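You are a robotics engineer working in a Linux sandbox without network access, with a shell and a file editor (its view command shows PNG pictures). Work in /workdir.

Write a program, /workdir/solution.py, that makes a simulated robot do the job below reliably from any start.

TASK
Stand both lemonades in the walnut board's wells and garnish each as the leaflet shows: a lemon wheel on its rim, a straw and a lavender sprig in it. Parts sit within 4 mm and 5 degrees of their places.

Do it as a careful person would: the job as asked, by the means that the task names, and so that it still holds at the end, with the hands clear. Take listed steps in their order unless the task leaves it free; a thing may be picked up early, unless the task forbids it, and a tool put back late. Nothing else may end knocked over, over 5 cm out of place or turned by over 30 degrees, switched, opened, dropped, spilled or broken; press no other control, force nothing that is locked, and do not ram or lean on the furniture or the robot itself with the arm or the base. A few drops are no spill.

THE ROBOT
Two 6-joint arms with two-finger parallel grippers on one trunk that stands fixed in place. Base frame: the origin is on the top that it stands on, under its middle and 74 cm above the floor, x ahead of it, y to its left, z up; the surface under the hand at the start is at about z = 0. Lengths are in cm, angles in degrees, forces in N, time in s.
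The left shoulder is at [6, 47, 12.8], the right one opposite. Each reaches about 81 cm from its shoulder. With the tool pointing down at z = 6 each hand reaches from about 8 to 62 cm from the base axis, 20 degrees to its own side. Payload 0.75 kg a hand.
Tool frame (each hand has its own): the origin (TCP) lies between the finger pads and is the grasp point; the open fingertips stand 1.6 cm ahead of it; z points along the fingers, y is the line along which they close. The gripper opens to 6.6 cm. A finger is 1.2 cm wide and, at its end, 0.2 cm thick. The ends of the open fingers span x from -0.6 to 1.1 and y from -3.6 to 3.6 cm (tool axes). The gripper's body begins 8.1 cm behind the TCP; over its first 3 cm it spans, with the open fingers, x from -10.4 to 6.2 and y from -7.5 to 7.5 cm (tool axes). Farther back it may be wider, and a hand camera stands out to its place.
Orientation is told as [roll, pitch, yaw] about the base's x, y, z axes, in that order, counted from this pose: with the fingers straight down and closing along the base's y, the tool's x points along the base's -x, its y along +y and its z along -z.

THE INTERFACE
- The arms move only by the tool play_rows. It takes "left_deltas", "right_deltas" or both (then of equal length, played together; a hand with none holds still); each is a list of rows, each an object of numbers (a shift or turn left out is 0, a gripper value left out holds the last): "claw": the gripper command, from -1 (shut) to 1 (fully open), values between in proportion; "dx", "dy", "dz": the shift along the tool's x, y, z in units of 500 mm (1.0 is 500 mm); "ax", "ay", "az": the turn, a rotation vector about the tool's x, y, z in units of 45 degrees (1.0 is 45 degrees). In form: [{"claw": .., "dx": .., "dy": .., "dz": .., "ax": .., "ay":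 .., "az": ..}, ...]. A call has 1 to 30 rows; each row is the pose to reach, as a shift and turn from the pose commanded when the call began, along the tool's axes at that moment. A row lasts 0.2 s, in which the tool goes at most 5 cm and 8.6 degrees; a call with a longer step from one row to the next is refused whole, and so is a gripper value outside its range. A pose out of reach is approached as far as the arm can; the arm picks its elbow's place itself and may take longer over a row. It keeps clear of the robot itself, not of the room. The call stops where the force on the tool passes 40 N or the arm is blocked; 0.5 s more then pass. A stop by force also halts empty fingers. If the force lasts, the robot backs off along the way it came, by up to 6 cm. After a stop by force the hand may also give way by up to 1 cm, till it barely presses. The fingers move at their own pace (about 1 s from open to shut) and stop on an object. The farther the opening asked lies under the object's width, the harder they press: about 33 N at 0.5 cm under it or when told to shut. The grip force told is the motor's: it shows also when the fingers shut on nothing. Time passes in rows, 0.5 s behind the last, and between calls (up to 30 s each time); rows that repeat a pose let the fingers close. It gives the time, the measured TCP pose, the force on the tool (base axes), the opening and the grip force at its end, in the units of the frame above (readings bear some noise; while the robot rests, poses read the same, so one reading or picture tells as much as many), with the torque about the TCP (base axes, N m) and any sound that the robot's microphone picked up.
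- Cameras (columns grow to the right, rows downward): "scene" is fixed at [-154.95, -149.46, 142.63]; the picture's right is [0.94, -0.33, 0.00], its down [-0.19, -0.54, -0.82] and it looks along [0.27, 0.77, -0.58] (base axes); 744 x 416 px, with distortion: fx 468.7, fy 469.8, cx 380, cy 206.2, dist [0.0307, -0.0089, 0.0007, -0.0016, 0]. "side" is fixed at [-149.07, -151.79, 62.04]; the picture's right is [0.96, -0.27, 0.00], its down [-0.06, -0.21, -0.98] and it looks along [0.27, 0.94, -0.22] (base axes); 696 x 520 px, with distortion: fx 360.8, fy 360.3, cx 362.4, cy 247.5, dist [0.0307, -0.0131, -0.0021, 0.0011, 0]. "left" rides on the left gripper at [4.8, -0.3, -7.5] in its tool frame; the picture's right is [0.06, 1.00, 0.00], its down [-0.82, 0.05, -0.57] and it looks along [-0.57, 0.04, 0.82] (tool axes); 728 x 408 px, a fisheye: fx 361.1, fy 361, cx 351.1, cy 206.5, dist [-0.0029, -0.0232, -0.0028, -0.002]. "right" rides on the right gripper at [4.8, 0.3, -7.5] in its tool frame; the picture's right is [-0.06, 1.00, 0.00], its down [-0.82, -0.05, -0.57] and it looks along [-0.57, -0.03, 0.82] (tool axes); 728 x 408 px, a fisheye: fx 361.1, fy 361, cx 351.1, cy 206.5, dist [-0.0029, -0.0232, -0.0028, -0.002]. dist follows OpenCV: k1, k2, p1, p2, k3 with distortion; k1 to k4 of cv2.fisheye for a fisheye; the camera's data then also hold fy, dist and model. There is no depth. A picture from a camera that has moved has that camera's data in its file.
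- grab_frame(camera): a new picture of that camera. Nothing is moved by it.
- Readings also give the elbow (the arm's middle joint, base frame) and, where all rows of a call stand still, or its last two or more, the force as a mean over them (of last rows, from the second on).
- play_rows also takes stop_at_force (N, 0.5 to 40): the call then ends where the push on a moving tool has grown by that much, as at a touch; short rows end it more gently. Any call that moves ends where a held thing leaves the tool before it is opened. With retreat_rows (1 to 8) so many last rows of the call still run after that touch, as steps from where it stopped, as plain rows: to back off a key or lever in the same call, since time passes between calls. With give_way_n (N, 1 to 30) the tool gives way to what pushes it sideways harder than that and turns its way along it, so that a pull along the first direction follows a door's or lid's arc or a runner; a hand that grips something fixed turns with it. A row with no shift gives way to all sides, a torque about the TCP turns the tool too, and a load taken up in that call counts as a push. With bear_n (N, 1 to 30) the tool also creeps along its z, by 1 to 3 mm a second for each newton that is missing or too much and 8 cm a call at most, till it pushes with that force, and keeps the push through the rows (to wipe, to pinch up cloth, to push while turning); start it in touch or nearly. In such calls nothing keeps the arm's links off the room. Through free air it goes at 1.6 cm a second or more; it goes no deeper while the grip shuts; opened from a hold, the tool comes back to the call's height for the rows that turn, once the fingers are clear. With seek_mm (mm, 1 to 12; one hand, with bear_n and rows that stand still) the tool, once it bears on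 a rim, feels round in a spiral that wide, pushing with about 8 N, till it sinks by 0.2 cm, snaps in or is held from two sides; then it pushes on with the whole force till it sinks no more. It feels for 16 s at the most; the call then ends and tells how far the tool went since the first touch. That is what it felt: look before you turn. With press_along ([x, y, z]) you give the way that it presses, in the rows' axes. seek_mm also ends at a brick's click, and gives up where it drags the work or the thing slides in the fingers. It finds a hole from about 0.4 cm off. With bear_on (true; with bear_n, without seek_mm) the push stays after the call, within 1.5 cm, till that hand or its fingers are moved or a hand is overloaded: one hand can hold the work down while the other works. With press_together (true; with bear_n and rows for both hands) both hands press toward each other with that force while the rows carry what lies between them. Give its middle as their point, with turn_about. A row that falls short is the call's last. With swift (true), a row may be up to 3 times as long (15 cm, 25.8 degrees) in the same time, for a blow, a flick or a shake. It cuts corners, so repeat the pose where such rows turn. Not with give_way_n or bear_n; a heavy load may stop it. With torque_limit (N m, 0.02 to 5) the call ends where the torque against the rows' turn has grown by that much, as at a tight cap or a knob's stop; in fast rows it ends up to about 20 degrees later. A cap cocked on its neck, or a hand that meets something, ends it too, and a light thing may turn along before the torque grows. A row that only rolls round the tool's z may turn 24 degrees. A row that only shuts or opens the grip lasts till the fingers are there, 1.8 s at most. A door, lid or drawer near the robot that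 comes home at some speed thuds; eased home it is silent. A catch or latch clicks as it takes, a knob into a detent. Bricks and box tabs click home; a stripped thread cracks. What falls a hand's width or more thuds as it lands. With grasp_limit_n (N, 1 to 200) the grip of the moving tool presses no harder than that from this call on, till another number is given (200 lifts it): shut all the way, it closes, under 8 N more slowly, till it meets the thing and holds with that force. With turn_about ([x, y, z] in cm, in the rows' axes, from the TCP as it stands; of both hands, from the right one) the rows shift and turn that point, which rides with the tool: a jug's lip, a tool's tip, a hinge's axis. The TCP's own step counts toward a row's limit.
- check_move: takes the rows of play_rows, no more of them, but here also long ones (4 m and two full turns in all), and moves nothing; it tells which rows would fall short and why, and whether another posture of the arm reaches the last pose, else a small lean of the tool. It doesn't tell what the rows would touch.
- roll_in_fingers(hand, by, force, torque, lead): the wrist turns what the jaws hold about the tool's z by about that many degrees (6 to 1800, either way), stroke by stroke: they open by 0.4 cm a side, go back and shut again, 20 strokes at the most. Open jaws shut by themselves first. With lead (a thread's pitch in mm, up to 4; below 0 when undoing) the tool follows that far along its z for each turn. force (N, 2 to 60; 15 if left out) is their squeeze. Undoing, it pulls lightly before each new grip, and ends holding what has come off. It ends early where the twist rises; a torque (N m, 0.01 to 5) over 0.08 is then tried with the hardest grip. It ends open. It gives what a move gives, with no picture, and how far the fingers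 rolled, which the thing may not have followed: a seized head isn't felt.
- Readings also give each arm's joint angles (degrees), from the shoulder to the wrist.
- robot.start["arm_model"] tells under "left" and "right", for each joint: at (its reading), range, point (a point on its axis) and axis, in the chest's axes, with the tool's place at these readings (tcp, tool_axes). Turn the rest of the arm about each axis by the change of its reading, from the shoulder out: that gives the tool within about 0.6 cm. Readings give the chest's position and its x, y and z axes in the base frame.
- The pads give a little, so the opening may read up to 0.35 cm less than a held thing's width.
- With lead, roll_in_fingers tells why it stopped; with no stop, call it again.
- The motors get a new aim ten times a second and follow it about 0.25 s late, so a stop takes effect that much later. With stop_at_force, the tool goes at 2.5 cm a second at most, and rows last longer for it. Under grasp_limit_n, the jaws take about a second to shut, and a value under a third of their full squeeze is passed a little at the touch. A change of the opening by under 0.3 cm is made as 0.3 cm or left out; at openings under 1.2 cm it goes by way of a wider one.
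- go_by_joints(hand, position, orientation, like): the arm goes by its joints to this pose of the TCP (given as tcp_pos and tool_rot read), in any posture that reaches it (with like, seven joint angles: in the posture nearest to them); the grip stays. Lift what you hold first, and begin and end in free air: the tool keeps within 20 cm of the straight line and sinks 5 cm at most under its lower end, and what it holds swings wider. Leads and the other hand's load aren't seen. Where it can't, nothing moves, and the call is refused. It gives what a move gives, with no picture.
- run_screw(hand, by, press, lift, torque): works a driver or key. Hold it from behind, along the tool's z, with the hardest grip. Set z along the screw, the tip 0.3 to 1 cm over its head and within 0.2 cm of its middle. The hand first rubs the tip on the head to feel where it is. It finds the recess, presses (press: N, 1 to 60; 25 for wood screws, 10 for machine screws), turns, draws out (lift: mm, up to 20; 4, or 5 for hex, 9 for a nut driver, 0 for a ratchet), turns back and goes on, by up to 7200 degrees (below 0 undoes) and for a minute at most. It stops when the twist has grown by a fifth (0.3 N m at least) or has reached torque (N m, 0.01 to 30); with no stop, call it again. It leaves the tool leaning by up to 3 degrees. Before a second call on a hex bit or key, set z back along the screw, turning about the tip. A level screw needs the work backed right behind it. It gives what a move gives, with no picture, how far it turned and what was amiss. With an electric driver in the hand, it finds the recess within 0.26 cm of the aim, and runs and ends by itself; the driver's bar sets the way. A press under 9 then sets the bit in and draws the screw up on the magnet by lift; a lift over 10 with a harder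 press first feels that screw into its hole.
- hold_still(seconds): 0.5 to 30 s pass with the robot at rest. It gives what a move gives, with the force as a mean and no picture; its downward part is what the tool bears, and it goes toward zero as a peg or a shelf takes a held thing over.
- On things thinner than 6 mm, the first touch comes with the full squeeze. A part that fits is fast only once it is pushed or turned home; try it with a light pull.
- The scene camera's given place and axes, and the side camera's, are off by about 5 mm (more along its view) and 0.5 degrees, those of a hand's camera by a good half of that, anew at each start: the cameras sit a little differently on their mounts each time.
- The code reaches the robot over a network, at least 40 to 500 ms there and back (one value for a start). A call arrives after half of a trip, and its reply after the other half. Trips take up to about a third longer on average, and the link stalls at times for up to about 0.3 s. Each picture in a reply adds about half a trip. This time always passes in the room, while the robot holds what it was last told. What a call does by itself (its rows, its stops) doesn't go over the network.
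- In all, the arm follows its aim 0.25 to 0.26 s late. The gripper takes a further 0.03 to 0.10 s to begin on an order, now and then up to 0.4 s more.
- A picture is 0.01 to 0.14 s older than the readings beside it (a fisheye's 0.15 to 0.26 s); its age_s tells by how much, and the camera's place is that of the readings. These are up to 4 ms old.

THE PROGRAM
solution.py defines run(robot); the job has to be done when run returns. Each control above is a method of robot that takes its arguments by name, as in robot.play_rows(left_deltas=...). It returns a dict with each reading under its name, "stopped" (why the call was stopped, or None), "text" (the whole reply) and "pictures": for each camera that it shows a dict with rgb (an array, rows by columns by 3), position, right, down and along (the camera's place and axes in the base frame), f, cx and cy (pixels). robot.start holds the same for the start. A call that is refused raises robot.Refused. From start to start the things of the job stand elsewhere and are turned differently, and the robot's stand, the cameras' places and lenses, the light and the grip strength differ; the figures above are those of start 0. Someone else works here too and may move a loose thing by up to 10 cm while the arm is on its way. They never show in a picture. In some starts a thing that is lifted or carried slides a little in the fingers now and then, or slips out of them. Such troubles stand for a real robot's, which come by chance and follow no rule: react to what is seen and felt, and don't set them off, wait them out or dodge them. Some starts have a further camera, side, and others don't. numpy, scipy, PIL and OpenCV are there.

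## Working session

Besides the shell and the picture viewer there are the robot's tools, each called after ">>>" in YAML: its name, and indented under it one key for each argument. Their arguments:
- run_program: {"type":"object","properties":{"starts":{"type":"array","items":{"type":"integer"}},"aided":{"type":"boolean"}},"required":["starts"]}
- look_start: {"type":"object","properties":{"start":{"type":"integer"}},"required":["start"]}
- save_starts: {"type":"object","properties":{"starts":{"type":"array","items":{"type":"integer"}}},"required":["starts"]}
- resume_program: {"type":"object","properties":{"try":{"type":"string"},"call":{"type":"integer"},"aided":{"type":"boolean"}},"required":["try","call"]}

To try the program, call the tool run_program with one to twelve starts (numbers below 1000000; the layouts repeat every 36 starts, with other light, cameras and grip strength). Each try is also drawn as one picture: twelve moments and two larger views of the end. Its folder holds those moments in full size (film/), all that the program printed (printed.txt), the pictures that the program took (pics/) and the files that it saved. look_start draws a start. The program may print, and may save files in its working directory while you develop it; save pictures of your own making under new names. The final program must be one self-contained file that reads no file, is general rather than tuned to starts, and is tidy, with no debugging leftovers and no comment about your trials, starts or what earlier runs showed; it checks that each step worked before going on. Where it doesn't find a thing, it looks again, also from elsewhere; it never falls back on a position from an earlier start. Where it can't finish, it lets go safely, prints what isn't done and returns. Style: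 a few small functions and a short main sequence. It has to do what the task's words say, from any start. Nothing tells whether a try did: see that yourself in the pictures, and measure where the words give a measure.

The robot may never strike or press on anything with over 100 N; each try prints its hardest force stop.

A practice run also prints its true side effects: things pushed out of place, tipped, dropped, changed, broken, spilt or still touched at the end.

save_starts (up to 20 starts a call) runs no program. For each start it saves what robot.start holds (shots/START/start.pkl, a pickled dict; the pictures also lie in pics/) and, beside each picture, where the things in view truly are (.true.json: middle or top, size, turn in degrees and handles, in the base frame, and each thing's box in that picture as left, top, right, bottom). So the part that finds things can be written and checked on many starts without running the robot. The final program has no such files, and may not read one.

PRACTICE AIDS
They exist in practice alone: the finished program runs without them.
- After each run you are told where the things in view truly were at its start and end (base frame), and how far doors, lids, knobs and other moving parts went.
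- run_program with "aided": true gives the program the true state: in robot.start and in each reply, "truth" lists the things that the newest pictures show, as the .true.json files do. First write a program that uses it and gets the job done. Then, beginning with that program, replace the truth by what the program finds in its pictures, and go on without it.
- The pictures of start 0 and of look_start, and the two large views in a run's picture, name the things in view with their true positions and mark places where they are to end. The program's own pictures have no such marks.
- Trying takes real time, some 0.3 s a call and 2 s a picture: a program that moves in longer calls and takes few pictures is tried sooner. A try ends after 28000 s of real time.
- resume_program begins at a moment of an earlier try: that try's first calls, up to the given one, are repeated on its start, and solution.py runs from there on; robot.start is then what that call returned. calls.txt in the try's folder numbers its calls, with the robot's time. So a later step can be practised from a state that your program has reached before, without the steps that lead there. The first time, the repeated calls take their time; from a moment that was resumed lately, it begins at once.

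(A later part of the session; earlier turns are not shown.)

```bash
cd /workdir && cat src/c_things.py
```

```text
# ---------------------------------------------------------------- things
# An outline is a list of curves: points, tangents, outward normals, and a function that tells how much a
# spot looks like that edge (1 and more: enough). It gets at(map, pixels outward) and the pixels to a cm.

def rise(at, name, offset=0.0):
    """How much a map grows outward."""
    return at(name, offset + 0.8) - at(name, offset - 0.8)


def trough(at, name, half):
    """How much lower a map is in a stripe of some half width than on both sides of it."""
    return np.minimum(rise(at, name, half), -rise(at, name, -half))


def prism(eye, rim, normals, up, low, high, count=5):
    """The outline of a prism as an eye sees it."""
    facing, parts = dot(eye - rim, normals) > 0, []
    for height, out in ((low, -up), (high, up)):
        edge = facing != (dot(eye - height * up, out) > 0)
        parts.append((rim[edge] + height * up, np.cross(up, normals[edge]), np.where(facing[:, None], out, normals)[edge]))
    for i in np.flatnonzero(facing != np.roll(facing, 1)):
        parts.append(line(rim[i] + low * up, rim[i] + high * up, normals[i], count))
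    return joined(parts)


def line(a, b, outward, count):
    return np.linspace(a, b, count + 2)[1:-1], np.tile(b - a, (count, 1)), np.tile(outward, (count, 1))


def joined(parts):
    return tuple(map(np.concatenate, zip(*parts)))


def column(low, high, radius, step):
    """Balls [x, y, z, radius] along the z axis."""
    heights = np.linspace(low + radius, high - radius, int(np.ceil((high - low - 2 * radius) / step)) + 1)
    return np.c_[np.outer(heights, Z), np.full(len(heights), radius)]


class Thing:
    """A thing at a pose. Its p is the point by which it is gripped, GRIP above the origin of its shape.

    To find it: its HUE shows over the heights CORE, with RADIUS; at the start p is REST high, it is turned
    like one of TURNS and known to within SPREAD. A picture of it should show its MARKS. BALLS fill it.
    To take it: the HAND, opened WIDE, leans by one of PITCHES and TILTS, comes from one of SPINS, at their HARMS,
    shuts toward GAP with FORCE, lifts it by LIFT and carries it at PACE; it is then known to within HELD, but may
    slide down by SLIDES. To set it: SEAT is the place of its origin (outward, back, up) from the middle of a glass's
    foot; the hand comes from one of SIDES, at their COSTS, halts at STAGES off that place and lets go DROP above it;
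    it is then known to within LOOSE, and has to be within LEEWAY.
    """
    GRIP, FUZZ, TURNS, HELD, LOOSE = 0.0, 0.025, [np.eye(3)], spread(0.6, 3), spread(0.6, 3)
    WIDE, FORCE, PACE, TILTS, SLIDES, HARMS, COSTS = 3.0, 200, 2.0, [0], [0], 0, 0
    SPINS = SIDES = np.arange(0, 360, 6)

    def __init__(self, p, R):
        self.p, self.R = p, R

    def place(self, points):
        return self.p + (points - self.GRIP * Z) @ self.R.T

    def local(self, points):
        return (points - self.p) @ self.R + self.GRIP * Z

    def moved(self, change):
        return type(self)(self.p + change[:3], turn(change[3:]) @ self.R)

    def slid(self, up):
        return type(self)(self.p + up * self.R[:, 2], self.R)

    def carried(self, p, R):
        return type(self)(p + R @ self.p, R @ self.R)

    def seen_from(self, p, R):
        return type(self)(R.T @ (self.p - p), R.T @ self.R)

    def balls(self):
        return self.place(self.BALLS[:, :3]), self.BALLS[:, 3]

    def marks(self):
        return self.MARKS

    def stand(self):
        """What it stands in at the start, as [x, y, radius, bottom, top]."""
        return np.r_[self.p[:2], 0, 0, 0]

    def slumped(self, glass):
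        """Other poses in which it may come to rest at a glass."""
        return []


class Fingers(Thing):
    """The open fingers, in tool axes."""

    def outline(self, eye):
        edges = zip(FINGER_EDGES, FINGER_EDGES[1:], (X, -Y, -Y), (14, 6, 16))
        curve = map(finger_points, joined(line(*edge) for edge in edges), (OPEN, 0, 0))
        return [(*curve, lambda at, cm: 18 * rise(at, "blue") * (at("blue", -4) < 0.35))]


class Board(Thing):
    """The board, with its x toward the left well."""
    HALF, CORNER, TOP, FLOOR, WELLS, WELL_RADIUS = np.array([12.5, 6.0]), 2.58, 1.7, 0.8, np.outer([6, -6], X), 2.73
    BALLS = np.array([[x, y, -1.3, 3.0] for x in np.linspace(-9.8, 9.8, 6) for y in (-3.3, 0, 3.3)])
    MARKS = np.array([[x, y, 1.7] for x in (-12, 0, 12) for y in (-5.5, 5.5)])

    def rim(self, count):
        points = ring(count)[:, :2] * self.HALF
        points /= np.abs(points / self.HALF).max(1, keepdims=True)
        core = np.clip(points, self.CORNER - self.HALF, self.HALF - self.CORNER)
        normals = np.c_[unit(points - core), np.zeros(count)]
        return np.c_[core, np.zeros(count)] + self.CORNER * normals, normals

    def outline(self, eye):
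        def edge(at, cm):
            wood = np.maximum(at("warm", -2.5), at("warm", -4.5)) - at("warm", 3) > 0.1
            return 22 * rise(at, "blue") * wood * (at("blue", 3) > 0.25)

        def well_edge(at, cm):
            return 11 * rise(at, "light") * (at("red", 2.5) > 0.1) * (at("red", -4) > 0.1) * (at("yellow", -4) > 0)

        curves = [(*prism(eye, *self.rim(140), Z, 0, self.TOP, 1), edge)]
        for well in self.WELLS:
            far = ring(40)[dot(ring(40), unit(well - eye)) > 0.15]
            curves.append((well + self.TOP * Z + self.WELL_RADIUS * far, np.cross(Z, far), far, well_edge))
        return curves


class Glass(Thing):
    NAME, HUE, CORE, RADIUS, REST = "glass", "drink", (6, 11), 2.0, 11.5
    GRIP, HEIGHT, LEVEL, RIM = 11.5, 15.0, 11.15, 2.8
    BALLS, SPREAD = column(0, 15, 2.9, 2), spread((1, 1, 0.3), 0.2)
    MARKS = np.vstack([np.outer([0.5, 7], Z), 2.8 * ring(4) + 15 * Z])
    HAND, WIDE, PITCHES, GAP, LIFT, PACE, SLIDES = "left", OPEN, (30, 22, 38, 46), 4.9, 4.5, 1.0, (0, 1.3, 2.6)
    SEAT, STAGES, DROP, LEEWAY = (0, 0, 0), np.outer([4.6, 1.2, 0.35], Z), -0.1, (0.6, 0.6, 0.5)

    def outline(self, eye):
        def rim(at, cm):
            outer, inner = (side * rise(at, "light", side * np.maximum(0.8, 0.09 * cm)) for side in (1, -1))
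            return 9 * np.minimum(np.abs(outer), np.abs(inner)) * (outer * inner > 0)

        def wall(at, cm):
            beyond = np.max([np.hypot(6 * rise(at, "light", d), 16 * rise(at, "yellow", d)) for d in (2.5, 4)], 0)
            step = 16 * np.maximum(rise(at, "yellow"), 0) + 6 * np.abs(rise(at, "light"))
            return step * (at("yellow", 2.5) > -0.05) - 0.7 * beyond

        points, along, outward = prism(eye, 2.6 * ring(36), ring(36), Z, 0, self.LEVEL, 14)
        points[:, :2] *= np.interp(points[:, 2:], [0, 10.5, self.LEVEL], [2.47, 2.7, 2.5]) / 2.6
        top = self.HEIGHT * Z + self.RIM * ring(60)
        return [(top, np.cross(Z, ring(60)), ring(60), rim), (points, along, outward, wall)]


class Wheel(Thing):
    """A lemon wheel about its middle, with y across its faces and the slit downward.

    It is soft, so it is carried lightly and held FIRM only to push it onto the rim.
    """
    NAME, HUE, CORE, RADIUS, REST = "lemon wheel", "lemon", (0.6, 2.2), 0.8, 4.9
    GRIP, TURNS, TILTS = 1.7, about(Z, np.array([-60, 0, 60])), (0, -8, 8, -15, 15)
    HELD, LOOSE = spread(0.6, 0.8), spread(0.6, (0.8, 0.8, 5))
    SPINS = SIDES = np.array([0, 180])
    BALLS = np.array([[2 * np.cos(a), 0, 2 * np.sin(a), 0.5] for a in np.radians(np.arange(0, 360, 20))])
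    SPREAD, MARKS = spread((1, 1, 0.3), (0.5, 0.5, 20)), np.array([[2.4, 0, 0], [-2.4, 0, 0], [0, 0, -2], [0, 0, 0]])
    HAND, PITCHES, FORCE, FIRM, GAP, LIFT = "right", (35, 28, 42, 20, 50, 10, 58, 0), 2, 5, 0, 4.5
    SEAT, STAGES, DROP, LEEWAY = (2.8, 0, 14.6), np.outer([5, 3.3, 0.5], Z), -0.05, (0.45, 0.3, 0.5)

    def stand(self):
        return np.r_[(self.p + 3.3 * self.R[:, 0] * np.sign(self.R[0, 0]))[:2], 4.8, 0, 3.6]

    def outline(self, eye):
        def edge(at, cm):
            return -35 * rise(at, "zest", -1) * (at("zest", -3) > np.maximum(0.09, at("zest", 2.5) / 0.6))

        normals = ring(60)[:, [0, 2, 1]]
        curve = prism(eye, 2.5 * normals, normals, Y, -0.35, 0.35)
        return [(*(part[(np.abs(curve[0][:, 0]) > 0.6) | (curve[0][:, 2] > 0)] for part in curve), edge)]


class Stick(Thing):
    """A thing that stays on its foot only if it is let go just so. Its risk weighs how far foot and top are off.

    In the fingers it is WATCHED at two heights; by how much more it drifts at one of them shows only beyond some BLUR.
    """
    PITCHES = 55, 48, 62, 40
    STAGES = np.array([(-5.4, 0, 4), (-5.4, 0, 0.6), (-5.4, 0, 15.5), (0, -0.5, 15.5), (0, -0.5, 1.7)])

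    def sunk(self):
        """How much of its length is hidden in the drink, or in what it stands in."""
        foot = self.place(0 * Z)[2]
        return np.clip(((12.2 if foot > 1.4 else 7) - foot) / self.R[2, 2], 0, 12)

    def marks(self):
        return self.MARKS[self.MARKS[:, 2] >= self.sunk()]

    def slumped(self, glass):
        foot = self.place(0 * Z)
        axes = unit(glass.place(2.3 * ring(12) + glass.HEIGHT * Z) - foot)
        return [type(self)(foot + self.GRIP * axis, swing(self.R[:, 2], axis) @ self.R) for axis in axes]


class Straw(Stick):
    NAME, HUE, CORE, RADIUS, REST = "straw", "copper", (7, 19.5), 0.3, 18.9
    GRIP, LENGTH, WATCHED, BLUR = 18.3, 20.0, (19, 14.8), np.inf
    BALLS, SPREAD, MARKS = column(0, 20, 0.45, 1), spread((1, 1, 0.3), 0.7), np.outer([0, 4, 8, 11, 14, 17], Z)
    HAND, GAP, LIFT = "right", 0.35, 6.5
    SEAT, DROP, LEEWAY = (-0.62, 0.64, 1.2), 0.45, (0.34, 0.32, 1.5)

    @staticmethod
    def risk(foot, top):
        return max(*np.abs(top) / (0.1, 0.1, 0.14), np.hypot(*(top - foot)[:2]) / 0.14)

    def bare(self):
        return BareStraw(self.p, self.R)

    def stand(self):
        return np.r_[self.p[:2], 4, 0, 5]

    def outline(self, eye):
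        def edge(at, cm):
            return -8 * rise(at, "warm") * (at("red", -np.maximum(1.5, 0.15 * cm)) > 0.22)

        return [(*prism(eye, 0.4 * ring(16), ring(16), Z, self.sunk(), self.LENGTH, 40), edge)]


class Sprig(Stick):
    """Its stem is too thin to stand on, so its head is leant on the straw's top.

    Their axes are TOUCH apart there, and at least SPAN at the foot. The head slides off unless foot, head and
    straw are in line. The fingers point along that line, to catch it if it does.
    The head bears a squeeze along its x or y, but not between the two.
    """
    NAME, HUE, CORE, RADIUS, REST = "lavender sprig", "bloom", (20.3, 21.9), 0.4, 20.5
    GRIP, LENGTH, WATCHED, BLUR = 21.6, 23.0, (21.2, 18.1), 0.033
    TOUCH, SPAN, FUZZ = 1.06, 1.7, 0.08
    TURNS, SIDES = about(Z, np.arange(0, 360, 60)) @ about(Y, 23) @ about(Z, -19), np.arange(216, 325, 6)
    HARMS, COSTS = (wrap(Thing.SPINS, 0, 90) / 6) ** 2, ((SIDES - 270) / 15) ** 2
    BALLS, SPREAD = np.vstack([column(0, 17.7, 0.3, 1), column(17.7, 23, 0.6, 1)]), spread((1, 1, 0.3), (3, 3, 25))
    MARKS = np.outer([0, 2, 7, 11, 15, 17, 19], Z)
    HAND, GAP, LIFT = "left", 0.75, 9.5
    SEAT, DROP, LEEWAY = (-0.68, -1.1, 1.2), 0.2, (0.55, 0.55, 1.5)

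    @staticmethod
    def risk(foot, top):
        return max(*np.abs(top) / (0.1, 0.08, 0.12), abs(foot[1]) / 0.12, abs(1.5 * top[0] - foot[0]) / 0.08)

    def bare(self):
        return BareStem(self.p, self.R)

    def stand(self):
        return np.r_[self.place(4.9 * Z)[:2], 2.8, 0, 7]

    def outline(self, eye):
        def head(at, cm):
            inside = np.mean([at("yellow", d * cm) for d in (-0.4, -0.2, 0, 0.2, 0.4)], 0)
            return 9 * (np.minimum(at("yellow", -0.75 * cm), at("yellow", 0.75 * cm)) - inside) * (inside < -0.08)

        def stem(at, cm):
            core = np.mean([at("leaf", d * cm) for d in (-0.24, -0.12, -0.06, 0, 0, 0.06, 0.12, 0.24)], 0)
            return 5 * core * (1 - np.minimum(at("leaf", -1.2 * cm), at("leaf", 1.2 * cm))) * (
                1 + np.clip(trough(at, "light", np.maximum(0.8, 0.12 * cm)), 0, 0.3))

        def end(at, cm):
            return 7 * (at("yellow", 0.25 * cm) - at("yellow", -0.25 * cm)) * (at("yellow", -0.25 * cm) < -0.1)

        side = unit(np.cross(Z, eye))
        ends = joined(line(z * Z - 0.3 * side, z * Z + 0.3 * side, s * Z, 3) for z, s in ((17.6, -1), (22.7, 1)))
        bloom, stalk = line(17.8 * Z, 22.6 * Z, side, 20), line(self.sunk() * Z, 17.6 * Z, side, 44)
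        return [(*bloom, head), (*stalk, stem), (*ends, end)]


class BareStraw(Straw):
    """A straw that shows from end to end."""

    def sunk(self):
        return 0


class BareStem(Sprig):
    """A sprig's stem that shows from end to end, with the board behind its foot."""
    FUZZ = 0.01

    def sunk(self):
        return 0

    def outline(self, eye):
        def stem(at, cm):
            half = np.maximum(0.8, 0.1 * cm)
            dark, green = np.maximum([trough(at, "light", half), trough(at, "red", half + 0.5)], 0)
            return 10 * dark * (at("red") < 0) + 40 * green

        def foot(at, cm):
            inside, outside = ([at("red", side * d) for d in (3, 5, 8)] for side in (-1, 1))
            return 20 * rise(at, "red") * (np.min(outside, 0) > np.max(inside, 0) + 0.05)

        side = unit(np.cross(Z, eye))
        return [(*line(0.2 * Z, 17.5 * Z, side, 100), stem), (*line(-0.07 * (Z + side), -0.07 * (Z - side), -Z, 3), foot)]


KINDS = Glass, Wheel, Straw, Sprig


def varied(views, point, count):
    """Some of the views, near to a point and from directions that differ."""
    sights = np.array([view.p - point for view in views]).reshape(-1, 3)
    apart, chosen = np.ones(len(views)), []
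    for _ in range(min(count, len(views))):
        chosen.append(np.argmax(apart / np.linalg.norm(sights, axis=1)))
        apart = np.minimum(apart, np.linalg.norm(unit(sights) - unit(sights[chosen[-1]]), axis=1))
    return [views[i] for i in chosen]


def spot(kind, views, low, high):
    """Things of a kind that stand between two corners, the surest first: where the views agree on their hue."""
    cells = grid(low, high, 0.4)
    heights = kind.REST - kind.GRIP + np.linspace(*kind.CORE, 5)
    points = np.dstack([cells, np.zeros(cells.shape[:2])])[:, :, None] + np.outer(heights, Z)
    votes = count = 0
    for view in views:
        pixels = view.pixels(points)
        shown = view.shows(pixels)
        votes, count = votes + np.mean(view.at(kind.HUE, pixels) * shown, -1), count + shown.mean(-1)
    score = gaussian_filter(np.maximum(votes / (count + 0.8) - 0.3, 0), kind.RADIUS / 0.8) - 0.02
    fits = []
    for cell in peaks(score, cells, 6, 4):
        p = np.r_[cell, kind.REST]
        near = varied([view for view in views if view.shows(view.pixels(p[None]))[0]], p, 6)
        if len(near) > 1:
            spreads = [STRAY] * len(near) + [kind.SPREAD]
            tries = [measure(near, [kind(p, R)], spreads, (1.5, 0.8, 0.4)) for R in kind.TURNS]
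            fits.append(measure(near, max(tries, key=lambda fit: fit.hits.sum()).things, spreads))
    return sorted(fits, key=quality, reverse=True)


def spot_board(view, count=3):
    """Likely poses of the board: a walnut patch of its shape on bright ground."""
    cells = grid((-10, -45), (50, 45), 0.5)
    pixels = view.pixels(np.dstack([cells, np.full(cells.shape[:2], 1.2)]))
    wood, shown = view.at("walnut", pixels), view.shows(pixels)
    bright = (view.at("blue", pixels) > 0.4) * (view.at("red", pixels) < 0.1)
    scores, turns = [], about(Z, np.arange(0, 180, 6))
    for R in turns:
        local = np.abs(grid((-17, -17), (17.1, 17.1), 0.5) @ R[:2, :2])
        inner, outer = (np.all(local < Board.HALF + margin, -1) * 1.0 for margin in (0, 3))
        scores.append(sum(cv2.filter2D(image * shown, -1, kernel, borderType=cv2.BORDER_CONSTANT) for image, kernel in
                          ((wood - 0.3 - 0.5 * bright, inner), (0.3 * bright - wood, outer - inner))))
    places = np.dstack([cells, np.argmax(scores, 0)])
    return [Board(np.r_[x, y, 0], turns[int(i)]) for x, y, i in peaks(np.max(scores, 0), places, count, 5)]
```

```bash
cd /workdir && cat src/d_arm.py; grep -l "broken" -r dev/*.txt 2>/dev/null; ls runs/136_start102; ls dev
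```

```text
# ---------------------------------------------------------------- arms

# The hand as balls [x, y, z, radius] in tool axes; the fingers' y is counted from the pad.
FINGER_BALLS = np.array([[0.3, 0.1, 1.1, 0.55], [0.3, 0.4, 0.1, 0.75], [0.2, 0.9, -1.2, 1.0], [0.8, 1.4, -2.7, 1.2],
                         [-0.9, 1.4, -2.7, 1.2], [1.0, 1.6, -4.6, 1.4], [-1.5, 1.6, -4.6, 1.4], [0.6, 2.0, -6.8, 1.8],
                         [-1.5, 2.0, -6.8, 1.8]])
BODY_BALLS = np.array([[-0.4, y, -10.6, 3.0] for y in (-5.2, -1.8, 1.8, 5.2)] + [
    [5.0, 0, -8.3, 1.6], [-8.0, 0, -10.6, 3.0], [-4.5, 0, -11.5, 2.6], [0, 0, -14.5, 4.0], [0, 0, -20, 3.6]])
# Prior spreads of an arm's calibration: six joint offsets, a shift, and a turn of the camera.
CALIBRATION_SPREAD = np.array([1.5, 1.2, 1.2, 3.5, 1.8, 3.5, 0.35, 0.35, 0.25, 0.2, 0.2, 0.2])


class Arm:
    """One arm: where it truly is, what its camera sees, and how to move it against its joints' friction."""

    def __init__(self, robot, hand):
        self.robot, self.hand = robot, hand
        self.calibration, self.slack = np.zeros(12), np.zeros(6)
        self.held = None  # in tool axes, turned about its z to suit the fingers
        self.spin = np.eye(3)  # turns it back to its own axes
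        self.origin = None  # the poses above and at the place where it can be left
        self.read(robot.start)
        p, R = forward(hand, self.q)[:2]
        self.picture = robot.start["pictures"][hand]
        axes = Rotation.from_matrix(np.array([self.picture[name] for name in ("right", "down", "along")], float).T)
        self.given_mount = self.mount = R.T @ (self.picture["position"] - p), R.T @ axes.as_matrix()

    def call(self, control, **arguments):
        try:
            return getattr(self.robot, control)(**arguments)
        except self.robot.Refused as refusal:
            raise Trouble(f"the {self.hand} arm refuses: {refusal}") from refusal

    def read(self, reply):
        R = Rotation.from_euler("xyz", reply[self.hand + "_tool_rot"], degrees=True).as_matrix() @ DOWN
        self.q = inverse(self.hand, np.array(reply[self.hand + "_tcp_pos"], float), R)
        self.gap, self.squeeze, self.reply = reply[self.hand + "_finger_gap"], reply[self.hand + "_gripper_force"], reply

    def true_tool(self, q, calibration=None):
        calibration = self.calibration if calibration is None else calibration
        p, R = forward(self.hand, q + calibration[:6])[:2]
        return p + calibration[6:9], R

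    def true_mount(self, calibration=None):
        D = turn((self.calibration if calibration is None else calibration)[9:])
        return 1.6 * Z + D @ (self.mount[0] - 1.6 * Z), D @ self.mount[1]

    @property
    def tool(self):
        return self.true_tool(self.q)

    @property
    def pose(self):
        return pose_of(self.hand, *self.tool)

    @property
    def homeward(self):
        return unit((shoulder(self.hand) - self.tool[0]) * [1, 1, 0])

    @property
    def upright_pitch(self):
        """The pitch at which the held thing is upright."""
        return np.degrees(np.arctan2(-self.held.R[0, 2], -self.held.R[2, 2]))

    def joints(self, poses):
        """The readings at which the tool truly has these poses."""
        return inverse(self.hand, poses[..., :3] - self.calibration[6:9], axes_of(poses)) - self.calibration[:6]

    def view_of(self, picture, q, gap):
        view = View(picture, self.true_tool(q), self.true_mount(), gap)
        view.q = q
        return view

    def look(self):
        self.read(self.call("hold_still", seconds=0.5))
        self.check_hold()
        return self.view_of(self.call("grab_frame", camera=self.hand)["pictures"][self.hand], self.q, self.gap)

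    def check_hold(self):
        if self.held and (self.gap < 0.15 or self.squeeze < 0.8):
            thing, self.held = self.held.carried(*self.tool), None
            raise Slipped(self, thing)

    def balls(self, poses, opened=0):
        """Centres and radii of balls that fill the arm, the hand and its load (or the hand opened so wide) at some poses."""
        load, sizes = self.held.balls() if self.held and not opened else (np.zeros((0, 3)), [])
        local = np.vstack([finger_points(FINGER_BALLS[:, :3], opened or self.gap), BODY_BALLS[:, :3], load])
        hand = poses[..., None, :3] + local @ np.swapaxes(axes_of(poses), -1, -2)
        elbow, wrist = forward(self.hand, self.joints(poses))[2:]
        links = [shoulder(self.hand) + t * (elbow - shoulder(self.hand)) for t in (0.8, 1)]
        links += [elbow + t * (wrist - elbow) for t in (0.2, 0.4, 0.6, 0.8)]
        radii = np.r_[np.tile(FINGER_BALLS[:, 3], 2), BODY_BALLS[:, 3], sizes, [3.2] * 6]
        return np.concatenate([hand, np.stack(links, -2)], -2), radii

    def rows(self, poses):
        """The rows through some poses. Each joint is led by its sag and its friction's dead band, and eased at the end."""
        slack, last, aims = self.slack, self.q, [self.q + FRICTION * self.slack]
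        for q in self.joints(poses):
            slack, last = np.clip(slack + (q - last) / 0.05, -1, 1), q
            aims.append(q + FRICTION * slack)
        aims = np.array(aims + [aims[-1], last])
        elbow, wrist = forward(self.hand, aims)[2:]
        aims[:, 1] -= 0.02 * np.linalg.norm((wrist - shoulder(self.hand))[:, :2], axis=1)
        aims[:, 2] -= 0.017 * np.linalg.norm((wrist - elbow)[:, :2], axis=1)
        p, R = forward(self.hand, aims)[:2]
        rows = np.c_[(p[1:] - p[0]) @ R[0] / 50, turned_by(R[0].T @ R[1:]) / 45]
        return {self.hand + "_deltas": [dict(zip(("dx", "dy", "dz", "ax", "ay", "az"), row)) for row in rows.tolist()]}

    def can_follow(self, corners):
        """Whether the robot keeps clear of itself on a way."""
        poses = polyline([self.pose, *corners], 1, 2)
        poses = poses[np.unique(np.linspace(1, len(poses) - 1, 28).astype(int))]
        return "meet the robot" not in self.call("check_move", **self.rows(poses))["text"]

    def play(self, poses):
        self.read(self.call("play_rows", **self.rows(poses)))
        self.slack = np.clip(0.4 * (self.joints(poses[-1]) - self.q) / FRICTION, -1, 1)
        self.check_hold()
        if self.reply["stopped"]:
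            raise Trouble(f"the {self.hand} arm was stopped: {self.reply['stopped']}")
        if np.linalg.norm(self.tool[0] - poses[-1, :3]) > (0.5 if "out of reach" in self.reply["text"] else 1.8):
            raise Trouble(f"the {self.hand} arm falls short of its aim")

    def move(self, *corners, step=2.5):
        """Go straight from corner to corner."""
        poses = polyline([self.pose, *corners], step, 2 * step)[1:]
        for part in np.array_split(poses, int(np.ceil(len(poses) / 27))):
            self.play(part)

    def settle(self, goal, within=0.1, tries=6, step=1.0):
        """Move to a pose and correct till the readings agree with it."""
        for _ in range(tries):
            self.move(goal, step=step)
            p, R = self.tool
            miss = turned_by(R @ axes_of(goal).T)
            if np.all(np.abs(p - goal[:3]) < within) and np.hypot(*miss[:2]) < 0.5 and abs(miss[2]) < 0.8:
                return

    def grip(self, *gaps, force=None):
        """Bring the fingers to one opening after another."""
        limit = {"grasp_limit_n": force} if force else {}
        rows = [{"claw": float(np.clip(2 * gap / OPEN - 1, -1, 1))} for gap in gaps for _ in range(4)]
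        self.read(self.call("play_rows", **{self.hand + "_deltas": rows}, **limit))


def polyline(corners, step, turn_step):
    """Poses along straight lines between corners, evenly spaced."""
    poses = [corners[0]]
    for a, b in zip(corners, corners[1:]):
        n = max(np.linalg.norm((b - a)[:3]) / step, turning(a, b) / turn_step, 1)
        poses += list(np.linspace(a, b, int(np.ceil(n)) + 1)[1:])
    return np.array(poses)


def turning(a, b):
    """An upper bound on the angle through which the tool turns from pose a to pose b."""
    yaw, pitch, tilt = np.moveaxis(np.abs(b - a)[..., 3:], -1, 0)
    lean = np.sin(np.radians(np.maximum(np.abs(a[..., 4]), np.abs(b[..., 4]))))
    return np.sqrt(yaw ** 2 + pitch ** 2 + tilt ** 2 + 2 * yaw * tilt * lean)


def fit_mount(arm, views):
    """Find where the camera sits on the hand, from the open fingers' edges in the mean of some pictures."""
    picture = dict(views[0].picture, rgb=np.mean([view.picture["rgb"] for view in views], 0))
    view = View(picture, (np.zeros(3), np.eye(3)), arm.given_mount, OPEN)
    view.free[:] = 1
    fit = measure([view], [Fingers(np.zeros(3), np.eye(3))], [spread(0.25, 0.3), FIXED], (0.6, 0.3, 0.15, 0.07, 0.04))
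    if fit.hits.sum() > 0.6 * fit.shown.sum():
        arm.mount = fit.views[0].p, fit.views[0].R


def sight_board(view, guesses):
    """Measure a view's camera against the board; None if the board is near none of the guesses.

    Gives the guess, and a function that tells how badly a camera pose and a board go with the picture.
    """
    fits = [measure([view], [guess], [spread(2, 3), FIXED], (2, 1.2, 0.6, 0.3, 0.2)) for guess in guesses]
    fit = max(fits, key=lambda fit: fit.hits.sum() ** 2 / (fit.shown.sum() + 1), default=None)
    if not fit or fit.hits.sum() < max(70, 0.6 * fit.shown.sum()):
        return None
    seen, guess = fit.views[0], fit.things[0]
    eye, axes, lever = seen.p, seen.R, seen.tool[0] - seen.p
    whiten = np.linalg.inv(np.linalg.cholesky(fit.covariance[:6, :6] + np.diag(spread(0.1, 0.2) ** 2)))

    def misfit(p, R, board):
        D = guess.R @ board.R.T @ R @ axes.T
        return whiten @ np.r_[guess.place(board.local(p)) - eye + D @ lever - lever, turned_by(D)]

    return guess, misfit


def calibrate(arms, sightings, board):
    """Fit both arms' calibrations and the board's pose to all sightings (arm, readings, misfit) of the board."""
    def board_at(x):
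        return board.moved(np.r_[x[:2], 0, 0, 0, x[2]])

    def misfits(x):
        rows = [x[3:] / np.tile(CALIBRATION_SPREAD, len(arms))]
        for arm, q, misfit in sightings:
            calibration = x[3:].reshape(-1, 12)[arms.index(arm)]
            (p, R), (eye, axes) = arm.true_tool(q, calibration), arm.true_mount(calibration)
            row = misfit(p + R @ eye, R @ axes, board_at(x))
            rows.append(row / (1 + row @ row / 40) ** 0.25)
        return np.concatenate(rows)

    x = least_squares(misfits, np.concatenate([np.zeros(3)] + [arm.calibration for arm in arms]), max_nfev=12).x
    for arm, calibration in zip(arms, x[3:].reshape(-1, 12)):
        arm.calibration = calibration
    return board_at(x)
calls.txt
film
film.png
pics
printed.txt
solution.py
b5.sh
ba_fit.py
ba_lens.py
ba_match.py
bench.py
bench2.py
bench3.py
bench4.py
bench5.py
bn.sh
cache.py
data.py
devkit.py
events.py
ex_body.py
ex_fric.py
grips.py
heads.py
j.sh
jolt.py
judge.py
lab1.py
lab10.py
lab11.py
lab12.py
lab13.py
lab14.py
lab2.py
lab3.py
lab4.py
lab5.py
lab6.py
lab7.py
lab8.py
lab9.py
lib.py
mk.sh
mk80.py
mk88.py
mkjolt.py
mklab.py
mkrel.py
offline.py
pairs.py
peek.py
pick.py
r102.txt
r131.txt
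r93.txt
rec.py
rel.py
sheet.py
signed.py
smoke.py
story.py
strip.py
sub.py
t_alpha.py
t_alpha2.py
t_alpha3.py
t_body.py
t_body2.py
t_body3.py
t_body4.py
t_body5.py
t_cmp.py
t_dirs.py
t_falls.py
t_grasp.py
t_head.py
t_insp.py
t_lean.py
t_mend.py
t_play.py
t_rel.py
t_rel2.py
t_repick.py
t_rewheel.py
t_sep.py
t_sep2.py
t_side.py
t_side2.py
t_spin.py
t_spin2.py
t_station.py
t_survey.py
t_twist.py
t_when.py
tol.py
tools_layout.py
zoomw.py
```

```bash
cd /workdir && cat src/e_plan.py; cat dev/smoke.py | head -60; cat /sys/fs/cgroup/memory.max /sys/fs/cgroup/memory.peak /sys/fs/cgroup/memory.events 2>/dev/null
```

```text
# ---------------------------------------------------------------- planning
# An obstacle is a set of upright cylinders, one a row: [x, y, radius, bottom, top].

TABLE = np.array([[0, 0, 300, -50, 0.0]])
MAST = np.array([[0, 0, 5.2, 0, 12]] + [[2.8 - 0.35 * z, 0, 3.2, z, z + 4] for z in range(12, 70, 4)])
ARM_BASES = np.array([[x, y, radius, 0, top] for x, radius, top in ((6, 8, 17.0), (-7, 8, 9)) for y in (47, -47)])
LEAFLET_ZONE = np.array([[131 + 0.7 * z, 0, 100, 0, z + 3] for z in range(0, 25, 4)])
UNSURVEYED = np.array([[0, 0, 300, 0, 23.0]])
EFFORT = np.array([1, 1, 1, 0.15, 0.15, 0.15])  # weights of a pose's parts in the length of a way
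RANDOM = np.random.default_rng(1)


def as_obstacle(centres, radii):
    centres, radii = centres.reshape(-1, 3), np.broadcast_to(radii, centres.shape[:-1]).ravel()
    return np.c_[centres[:, :2], radii, centres[:, 2] - radii, centres[:, 2] + radii]


def distance_to(obstacle, points, far=8.0):
    """How far each point is from an obstacle, up to far; below 0 inside it."""
    flat, (ox, oy, radius, bottom, top) = points.reshape(-1, 3), obstacle.T
    low, high = np.min([ox - radius, oy - radius, bottom], 1) - far, np.max([ox + radius, oy + radius, top], 1) + far
    near = np.flatnonzero(np.all([(flat[:, i] > low[i]) & (flat[:, i] < high[i]) for i in range(3)], 0))
    x, y, z = flat[near].T.astype(np.float32, order="C")
    least, distances = np.full(len(near), far, np.float32), np.full(len(flat), far, np.float32)
    for ox, oy, radius, bottom, top in obstacle.tolist():
        side, over = np.sqrt((x - ox) ** 2 + (y - oy) ** 2) - radius, np.maximum(bottom - z, z - top)
        corner = np.sqrt(np.maximum(side, 0) ** 2 + np.maximum(over, 0) ** 2)
        least = np.minimum(least, corner + np.minimum(np.maximum(side, over), 0))
    distances[near] = least
    return distances.reshape(points.shape[:-1])


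def clearance(arm, poses, obstacles, opened=0):
    """How far the arm stays from each obstacle (last axis) at some poses."""
    centres, radii = arm.balls(poses, opened)
    return np.stack([np.min(distance_to(obstacle, centres) - radii, -1) for obstacle in obstacles], -1)


def joint_room(arm, poses):
    """Degrees to the nearest joint limit, or to having the wrist right over the shoulder."""
    q = arm.joints(poses)
    lean = q[..., 1] + (q[..., 2] + KINK) / 2
    return np.minimum(np.minimum(q - JOINT_LOW, JOINT_HIGH - q).min(-1), 3 * (lean - 12))


def effort(a, b):
    return np.linalg.norm((a - b) * EFFORT, axis=-1)


def routes(arm, goal, obstacles):
    """Corners of clear ways to the goal, ever more roundabout. A load leans no more on the way than at its ends."""
    start = arm.pose
    ends = clearance(arm, np.array([start, goal]), obstacles)
    room = min(0, *joint_room(arm, np.array([start, goal]))) - 1.5

    def cost(paths, shyness=0.15):
        run = np.pad(np.cumsum(effort(paths[:, 1:], paths[:, :-1]), 1), ((0, 0), (1, 0)))[..., None]
        needed, wished = (np.minimum(ends[0] + k * run, ends[1] + k * (run[:, -1:] - run)) for k in (0.15, shyness))
        clear = clearance(arm, paths, obstacles)
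        strain = np.maximum(room - joint_room(arm, paths), 0).max(1)
        strain += np.abs(np.diff(arm.joints(paths), axis=1)).max((1, 2)) > 90
        tight = np.maximum(np.minimum(wished, 3) - clear, 0).max(2)
        safe = (strain == 0) & np.all(clear > np.minimum(needed - 0.25, 1.2), (1, 2))
        return run[:, -1, 0] + 30 * tight.max(1) ** 2 + 60 * np.mean(tight, 1) + 20 * strain + 100 * ~safe, safe

    price, safe = cost(polyline([start, goal], 1, 3)[None])
    if safe[0] and price[0] < effort(start, goal) + 3:
        yield [goal]
    stray = np.array([6, 6, 5, 25, 10, 8]) * ([1, 1, 1, 1, 0, 0] if arm.held else 1)
    for boldness, shyness in ((1, 0.15), (1.5, 0.4), (2, 0.8)):
        lifted = np.linspace(start, goal, 3) + np.multiply.outer([0, 4, 8, 13, 18], [0, 0, 1, 0, 0, 0])[:, None]
        elite = np.vstack([lifted, np.linspace(start, goal, 5)[None, 1:4]])
        for scale in np.geomspace(boldness, 0.12, 9):
            noise = RANDOM.normal(size=(100, 3, 6)) * (RANDOM.random((100, 3, 1)) < 0.6)
            vias = np.vstack([elite, elite[RANDOM.integers(len(elite), size=100)] + noise * stray * scale])
            corners = np.concatenate([np.tile(start, (len(vias), 1, 1)), vias, np.tile(goal, (len(vias), 1, 1))], 1)
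            paths = np.linspace(corners[:, :-1], corners[:, 1:], 8, endpoint=False, axis=2).reshape(len(vias), -1, 6)
            elite = vias[np.argsort(cost(np.concatenate([paths, corners[:, -1:]], 1), shyness)[0])[:10]]
        for vias in elite:
            if cost(polyline([start, *vias, goal], 0.8, 3)[None])[1][0]:
                yield [*vias, goal]
                break


def travel(arm, goals, obstacles):
    """Go to the first of some goals to which there is a clear way, and tell which it was.

    A goal is a pose, or a pose followed by others that the arm must be able to go on to from there.
    """
    for i, (goal, *beyond) in enumerate(map(np.atleast_2d, goals)):
        for corners in routes(arm, goal, obstacles):
            if arm.can_follow(corners + beyond):
                arm.move(*corners, step=arm.held.PACE if arm.held else 3.0)
                return i
    raise Trouble(f"the {arm.hand} arm has no clear way to where it is needed")


def travel_to_best(arm, poses, scores, obstacles):
    best = np.argsort(-scores)[[rank for rank in (0, 1, 2, 4, 8, 16, 32, 64, 128) if rank < len(scores)]]
    return best[travel(arm, poses[best], obstacles)]


def run_up(arm, near, goal, obstacles):
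    """A clear pose about a near one, from which all joints have to slide to the goal, so that none sticks short."""
    poses = near + np.array([[0, 0, up, yaw, 0, 0] for up in (0, 1) for yaw in (-6, -3, 0, 3, 6)])
    sliding = np.min(np.abs(arm.joints(poses) - arm.joints(goal)) / FRICTION, 1)
    tight = np.maximum(1.5 - clearance(arm, poses, obstacles), 0).sum(1) + (joint_room(arm, poses) < 0)
    return poses[np.argmax(sliding - 10 * tight)]


def vantages(arm, points, distance, obstacles, screens, count=20000):
    """The present pose and random ones, if clear, from which the hand's camera looks toward some points.

    Gives the poses, the camera's places, and which of the points each one shows.
    """
    eye = View(arm.picture, (np.zeros(3), np.eye(3)), arm.true_mount(), arm.gap)
    angles = RANDOM.uniform(-1, 1, (count, 3)) * [175, 50, 60] + [-65 * SIDE[arm.hand], 15, 0]
    rays = eye.rays(RANDOM.uniform([0.25, 0.1], [0.75, 0.8], (count, 2)) * eye.size)
    target = eye.p + rays * RANDOM.uniform(*distance, (count, 1))
    offsets = np.einsum("nij,nj->ni", axes_of(np.pad(angles, ((0, 0), (3, 0)))), target)
    poses = np.vstack([arm.pose, np.c_[points.mean(0) - offsets, angles]])
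    poses = poses[joint_room(arm, poses) > 2]
    poses = poses[clearance(arm, poses, obstacles).min(-1) > 2.5]
    pixels = eye.pixels((points - poses[:, None, :3]) @ axes_of(poses))
    seen = eye.holds(pixels, 14) & eye.shows(pixels)
    keep = np.argsort(-seen.sum(1), kind="stable")[:900]
    poses, seen = poses[keep], seen[keep]
    eyes = poses[:, :3] + axes_of(poses) @ eye.p
    sights = np.linspace(eyes[:, None], points + 4 * unit(eyes[:, None] - points), 16)
    for screen in screens:
        seen &= distance_to(screen, sights, 0.1).min(0) > 0
    if not seen.any():
        raise Trouble(f"the {arm.hand} hand has nowhere to look from")
    return poses, eyes, seen
"""Kinematic dry run with perfect sight: tests the planning on the saved layouts."""
exec(open('/workdir/dev/lib.py').read())
import traceback
class Kin:
    class Refused(Exception): pass
    def __init__(s,start):
        s.start=start;s.r={k:v for k,v in start.items()};s.r['text']='';s.r['stopped']=None;s.t=0;s.calls=0;s.pics=0
    def tool(s,h): return np.array(s.r[h+'_tcp_pos'],float),Rotation.from_euler('xyz',s.r[h+'_tool_rot'],degrees=True).as_matrix()@DOWN
    def check_move(s,**k): return {'text':''}
    def hold_still(s,seconds): s.t+=seconds;s.calls+=1;return dict(s.r)
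    def grab_frame(s,camera):
        s.pics+=1;s.calls+=1;a=s.cell.arms[camera];p,R=s.tool(camera);A=R@a.given_mount[1]
        return dict(s.r,pictures={camera:dict(s.start['pictures'][camera],position=p+R@a.given_mount[0],right=A[:,0],down=A[:,1],along=A[:,2])})
    def play_rows(s,left_deltas=None,right_deltas=None,grasp_limit_n=None,**kw):
        h='left' if left_deltas else 'right';rows=left_deltas or right_deltas;p,R=s.tool(h);s.calls+=1;s.t+=.2*len(rows)+.5
        assert 1<=len(rows)<=30,len(rows)
        D=np.array([[r.get(k,0) for k in('dx','dy','dz','ax','ay','az')] for r in [{}]+rows]);Rs=turn(45*D[:,3:])
        st=np.linalg.norm(np.diff(50*D[:,:3],axis=0),axis=1).max();tu=np.linalg.norm(turned_by(np.swapaxes(Rs[:-1],1,2)@Rs[1:]),axis=1).max()
        assert st<=5 and tu<=8.6,(st,tu)
        if 'claw' in rows[-1]:
            g=(rows[-1]['claw']+1)*3.3;s.r[h+'_finger_gap']=g+.2*bool(grasp_limit_n);s.r[h+"_gripper_force"]=min(grasp_limit_n or 0,20)
            return dict(s.r)
        p,R=p+R@D[-1,:3]*50,R@Rs[-1]
        q=inverse(h,p,R);e,w=forward(h,q)[2:]
        q[1]+=.02*np.linalg.norm((w-shoulder(h))[:2])*0;q0=s.cell.arms[h].q
        def droop(q):
            e,w=forward(h,q)[2:];return np.array([0,.02*np.linalg.norm((w-shoulder(h))[:2]),.017*np.linalg.norm((w-e)[:2]),0,0,0])
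        # rows count from the last command
        a=s.cell.arms[h];c=a.q+FRICTION*a.slack-droop(a.q);p,R=forward(h,c)[:2]
        q=inverse(h,p+R@D[-1,:3]*50,R@Rs[-1]);q=q+droop(q+droop(q));p,R=forward(h,q)[:2]
        s.r[h+'_tcp_pos']=p;s.r[h+'_tool_rot']=Rotation.from_matrix(R@DOWN).as_euler('xyz',degrees=True)
        return dict(s.r)
Cell0=Cell
def true_things(n):
    T={}
    for c in('scene','side','left','right'):
        f=f'/workdir/shots/{n}/pics/000_{c}.true.json'
        if os.path.exists(f):
            for t in json.load(open(f))['things']: T[t['name'],tuple(t['centre'])]=t
    out=[];board=None
    for t in T.values():
        k=KEY.get(t['name'].split()[0]);c=np.array(t['centre']);R=about(Z,t['yaw'])@about(Y,t['tilt'])
        if k=='board': board=Board(c*[1,1,0],about(Z,wrap(t['yaw'],90,180)))
        for kind,name,m in((Glass,'glass',7.5),(Wheel,'wheel',0),(Straw,'straw',10),(Sprig,'sprig',11.5)):
            if k==name: out.append(kind(c+(kind.GRIP-m)*R[:,2],R))
    return board,out
def smoke(n,verbose=False):
    G=globals();G['Cell']=Cell0;rob=Kin(pickle.load(open(f'/workdir/shots/{n}/start.pkl','rb')));cell=rob.cell=Cell(rob);board,things=true_things(n);notes=[]
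    def ready(cell):
        cell.board=board;cell.stock=list(things);cell.stands=[t.stand()[None] for t in things]
        for arm in cell.arms.values(): cell.park(arm)
    def share(views,t): return [round(float(v.shows(v.pixels(t.place(t.MARKS))).mean()),1) for v in views]
    def sight(views,thing,prior): return thing
    def compare(cell,well,views,guesses,prior):
        t=guesses[0];d=[unit((v.p-t.p)*[1,1,0]) for v in views[:2]];a=angle_between(*d)
        s=f'{t.NAME[:6]} w{well} z{t.p[2]:.1f} apart {a:.0f} dist {[int(np.linalg.norm(v.p-t.p)) for v in views[:2]]} elev {[int(90-angle_between(v.p-t.p,Z)) for v in views[:2]]} {share(views[:2],t)}'
        if verbose: print('   ',s)
        elif a<35 or a>150: notes.append(s)
        return t
    G.update(get_ready=ready,sight=sight,compare=compare,survey=lambda *a:None,plumb=lambda cell,views,stick:stick,crept=lambda held,*a:held,drift=lambda *a:(0,0),search=lambda *a:notes.append('SEARCH'),print=lambda *a,**k:__builtins__.print(*a,**k))
```

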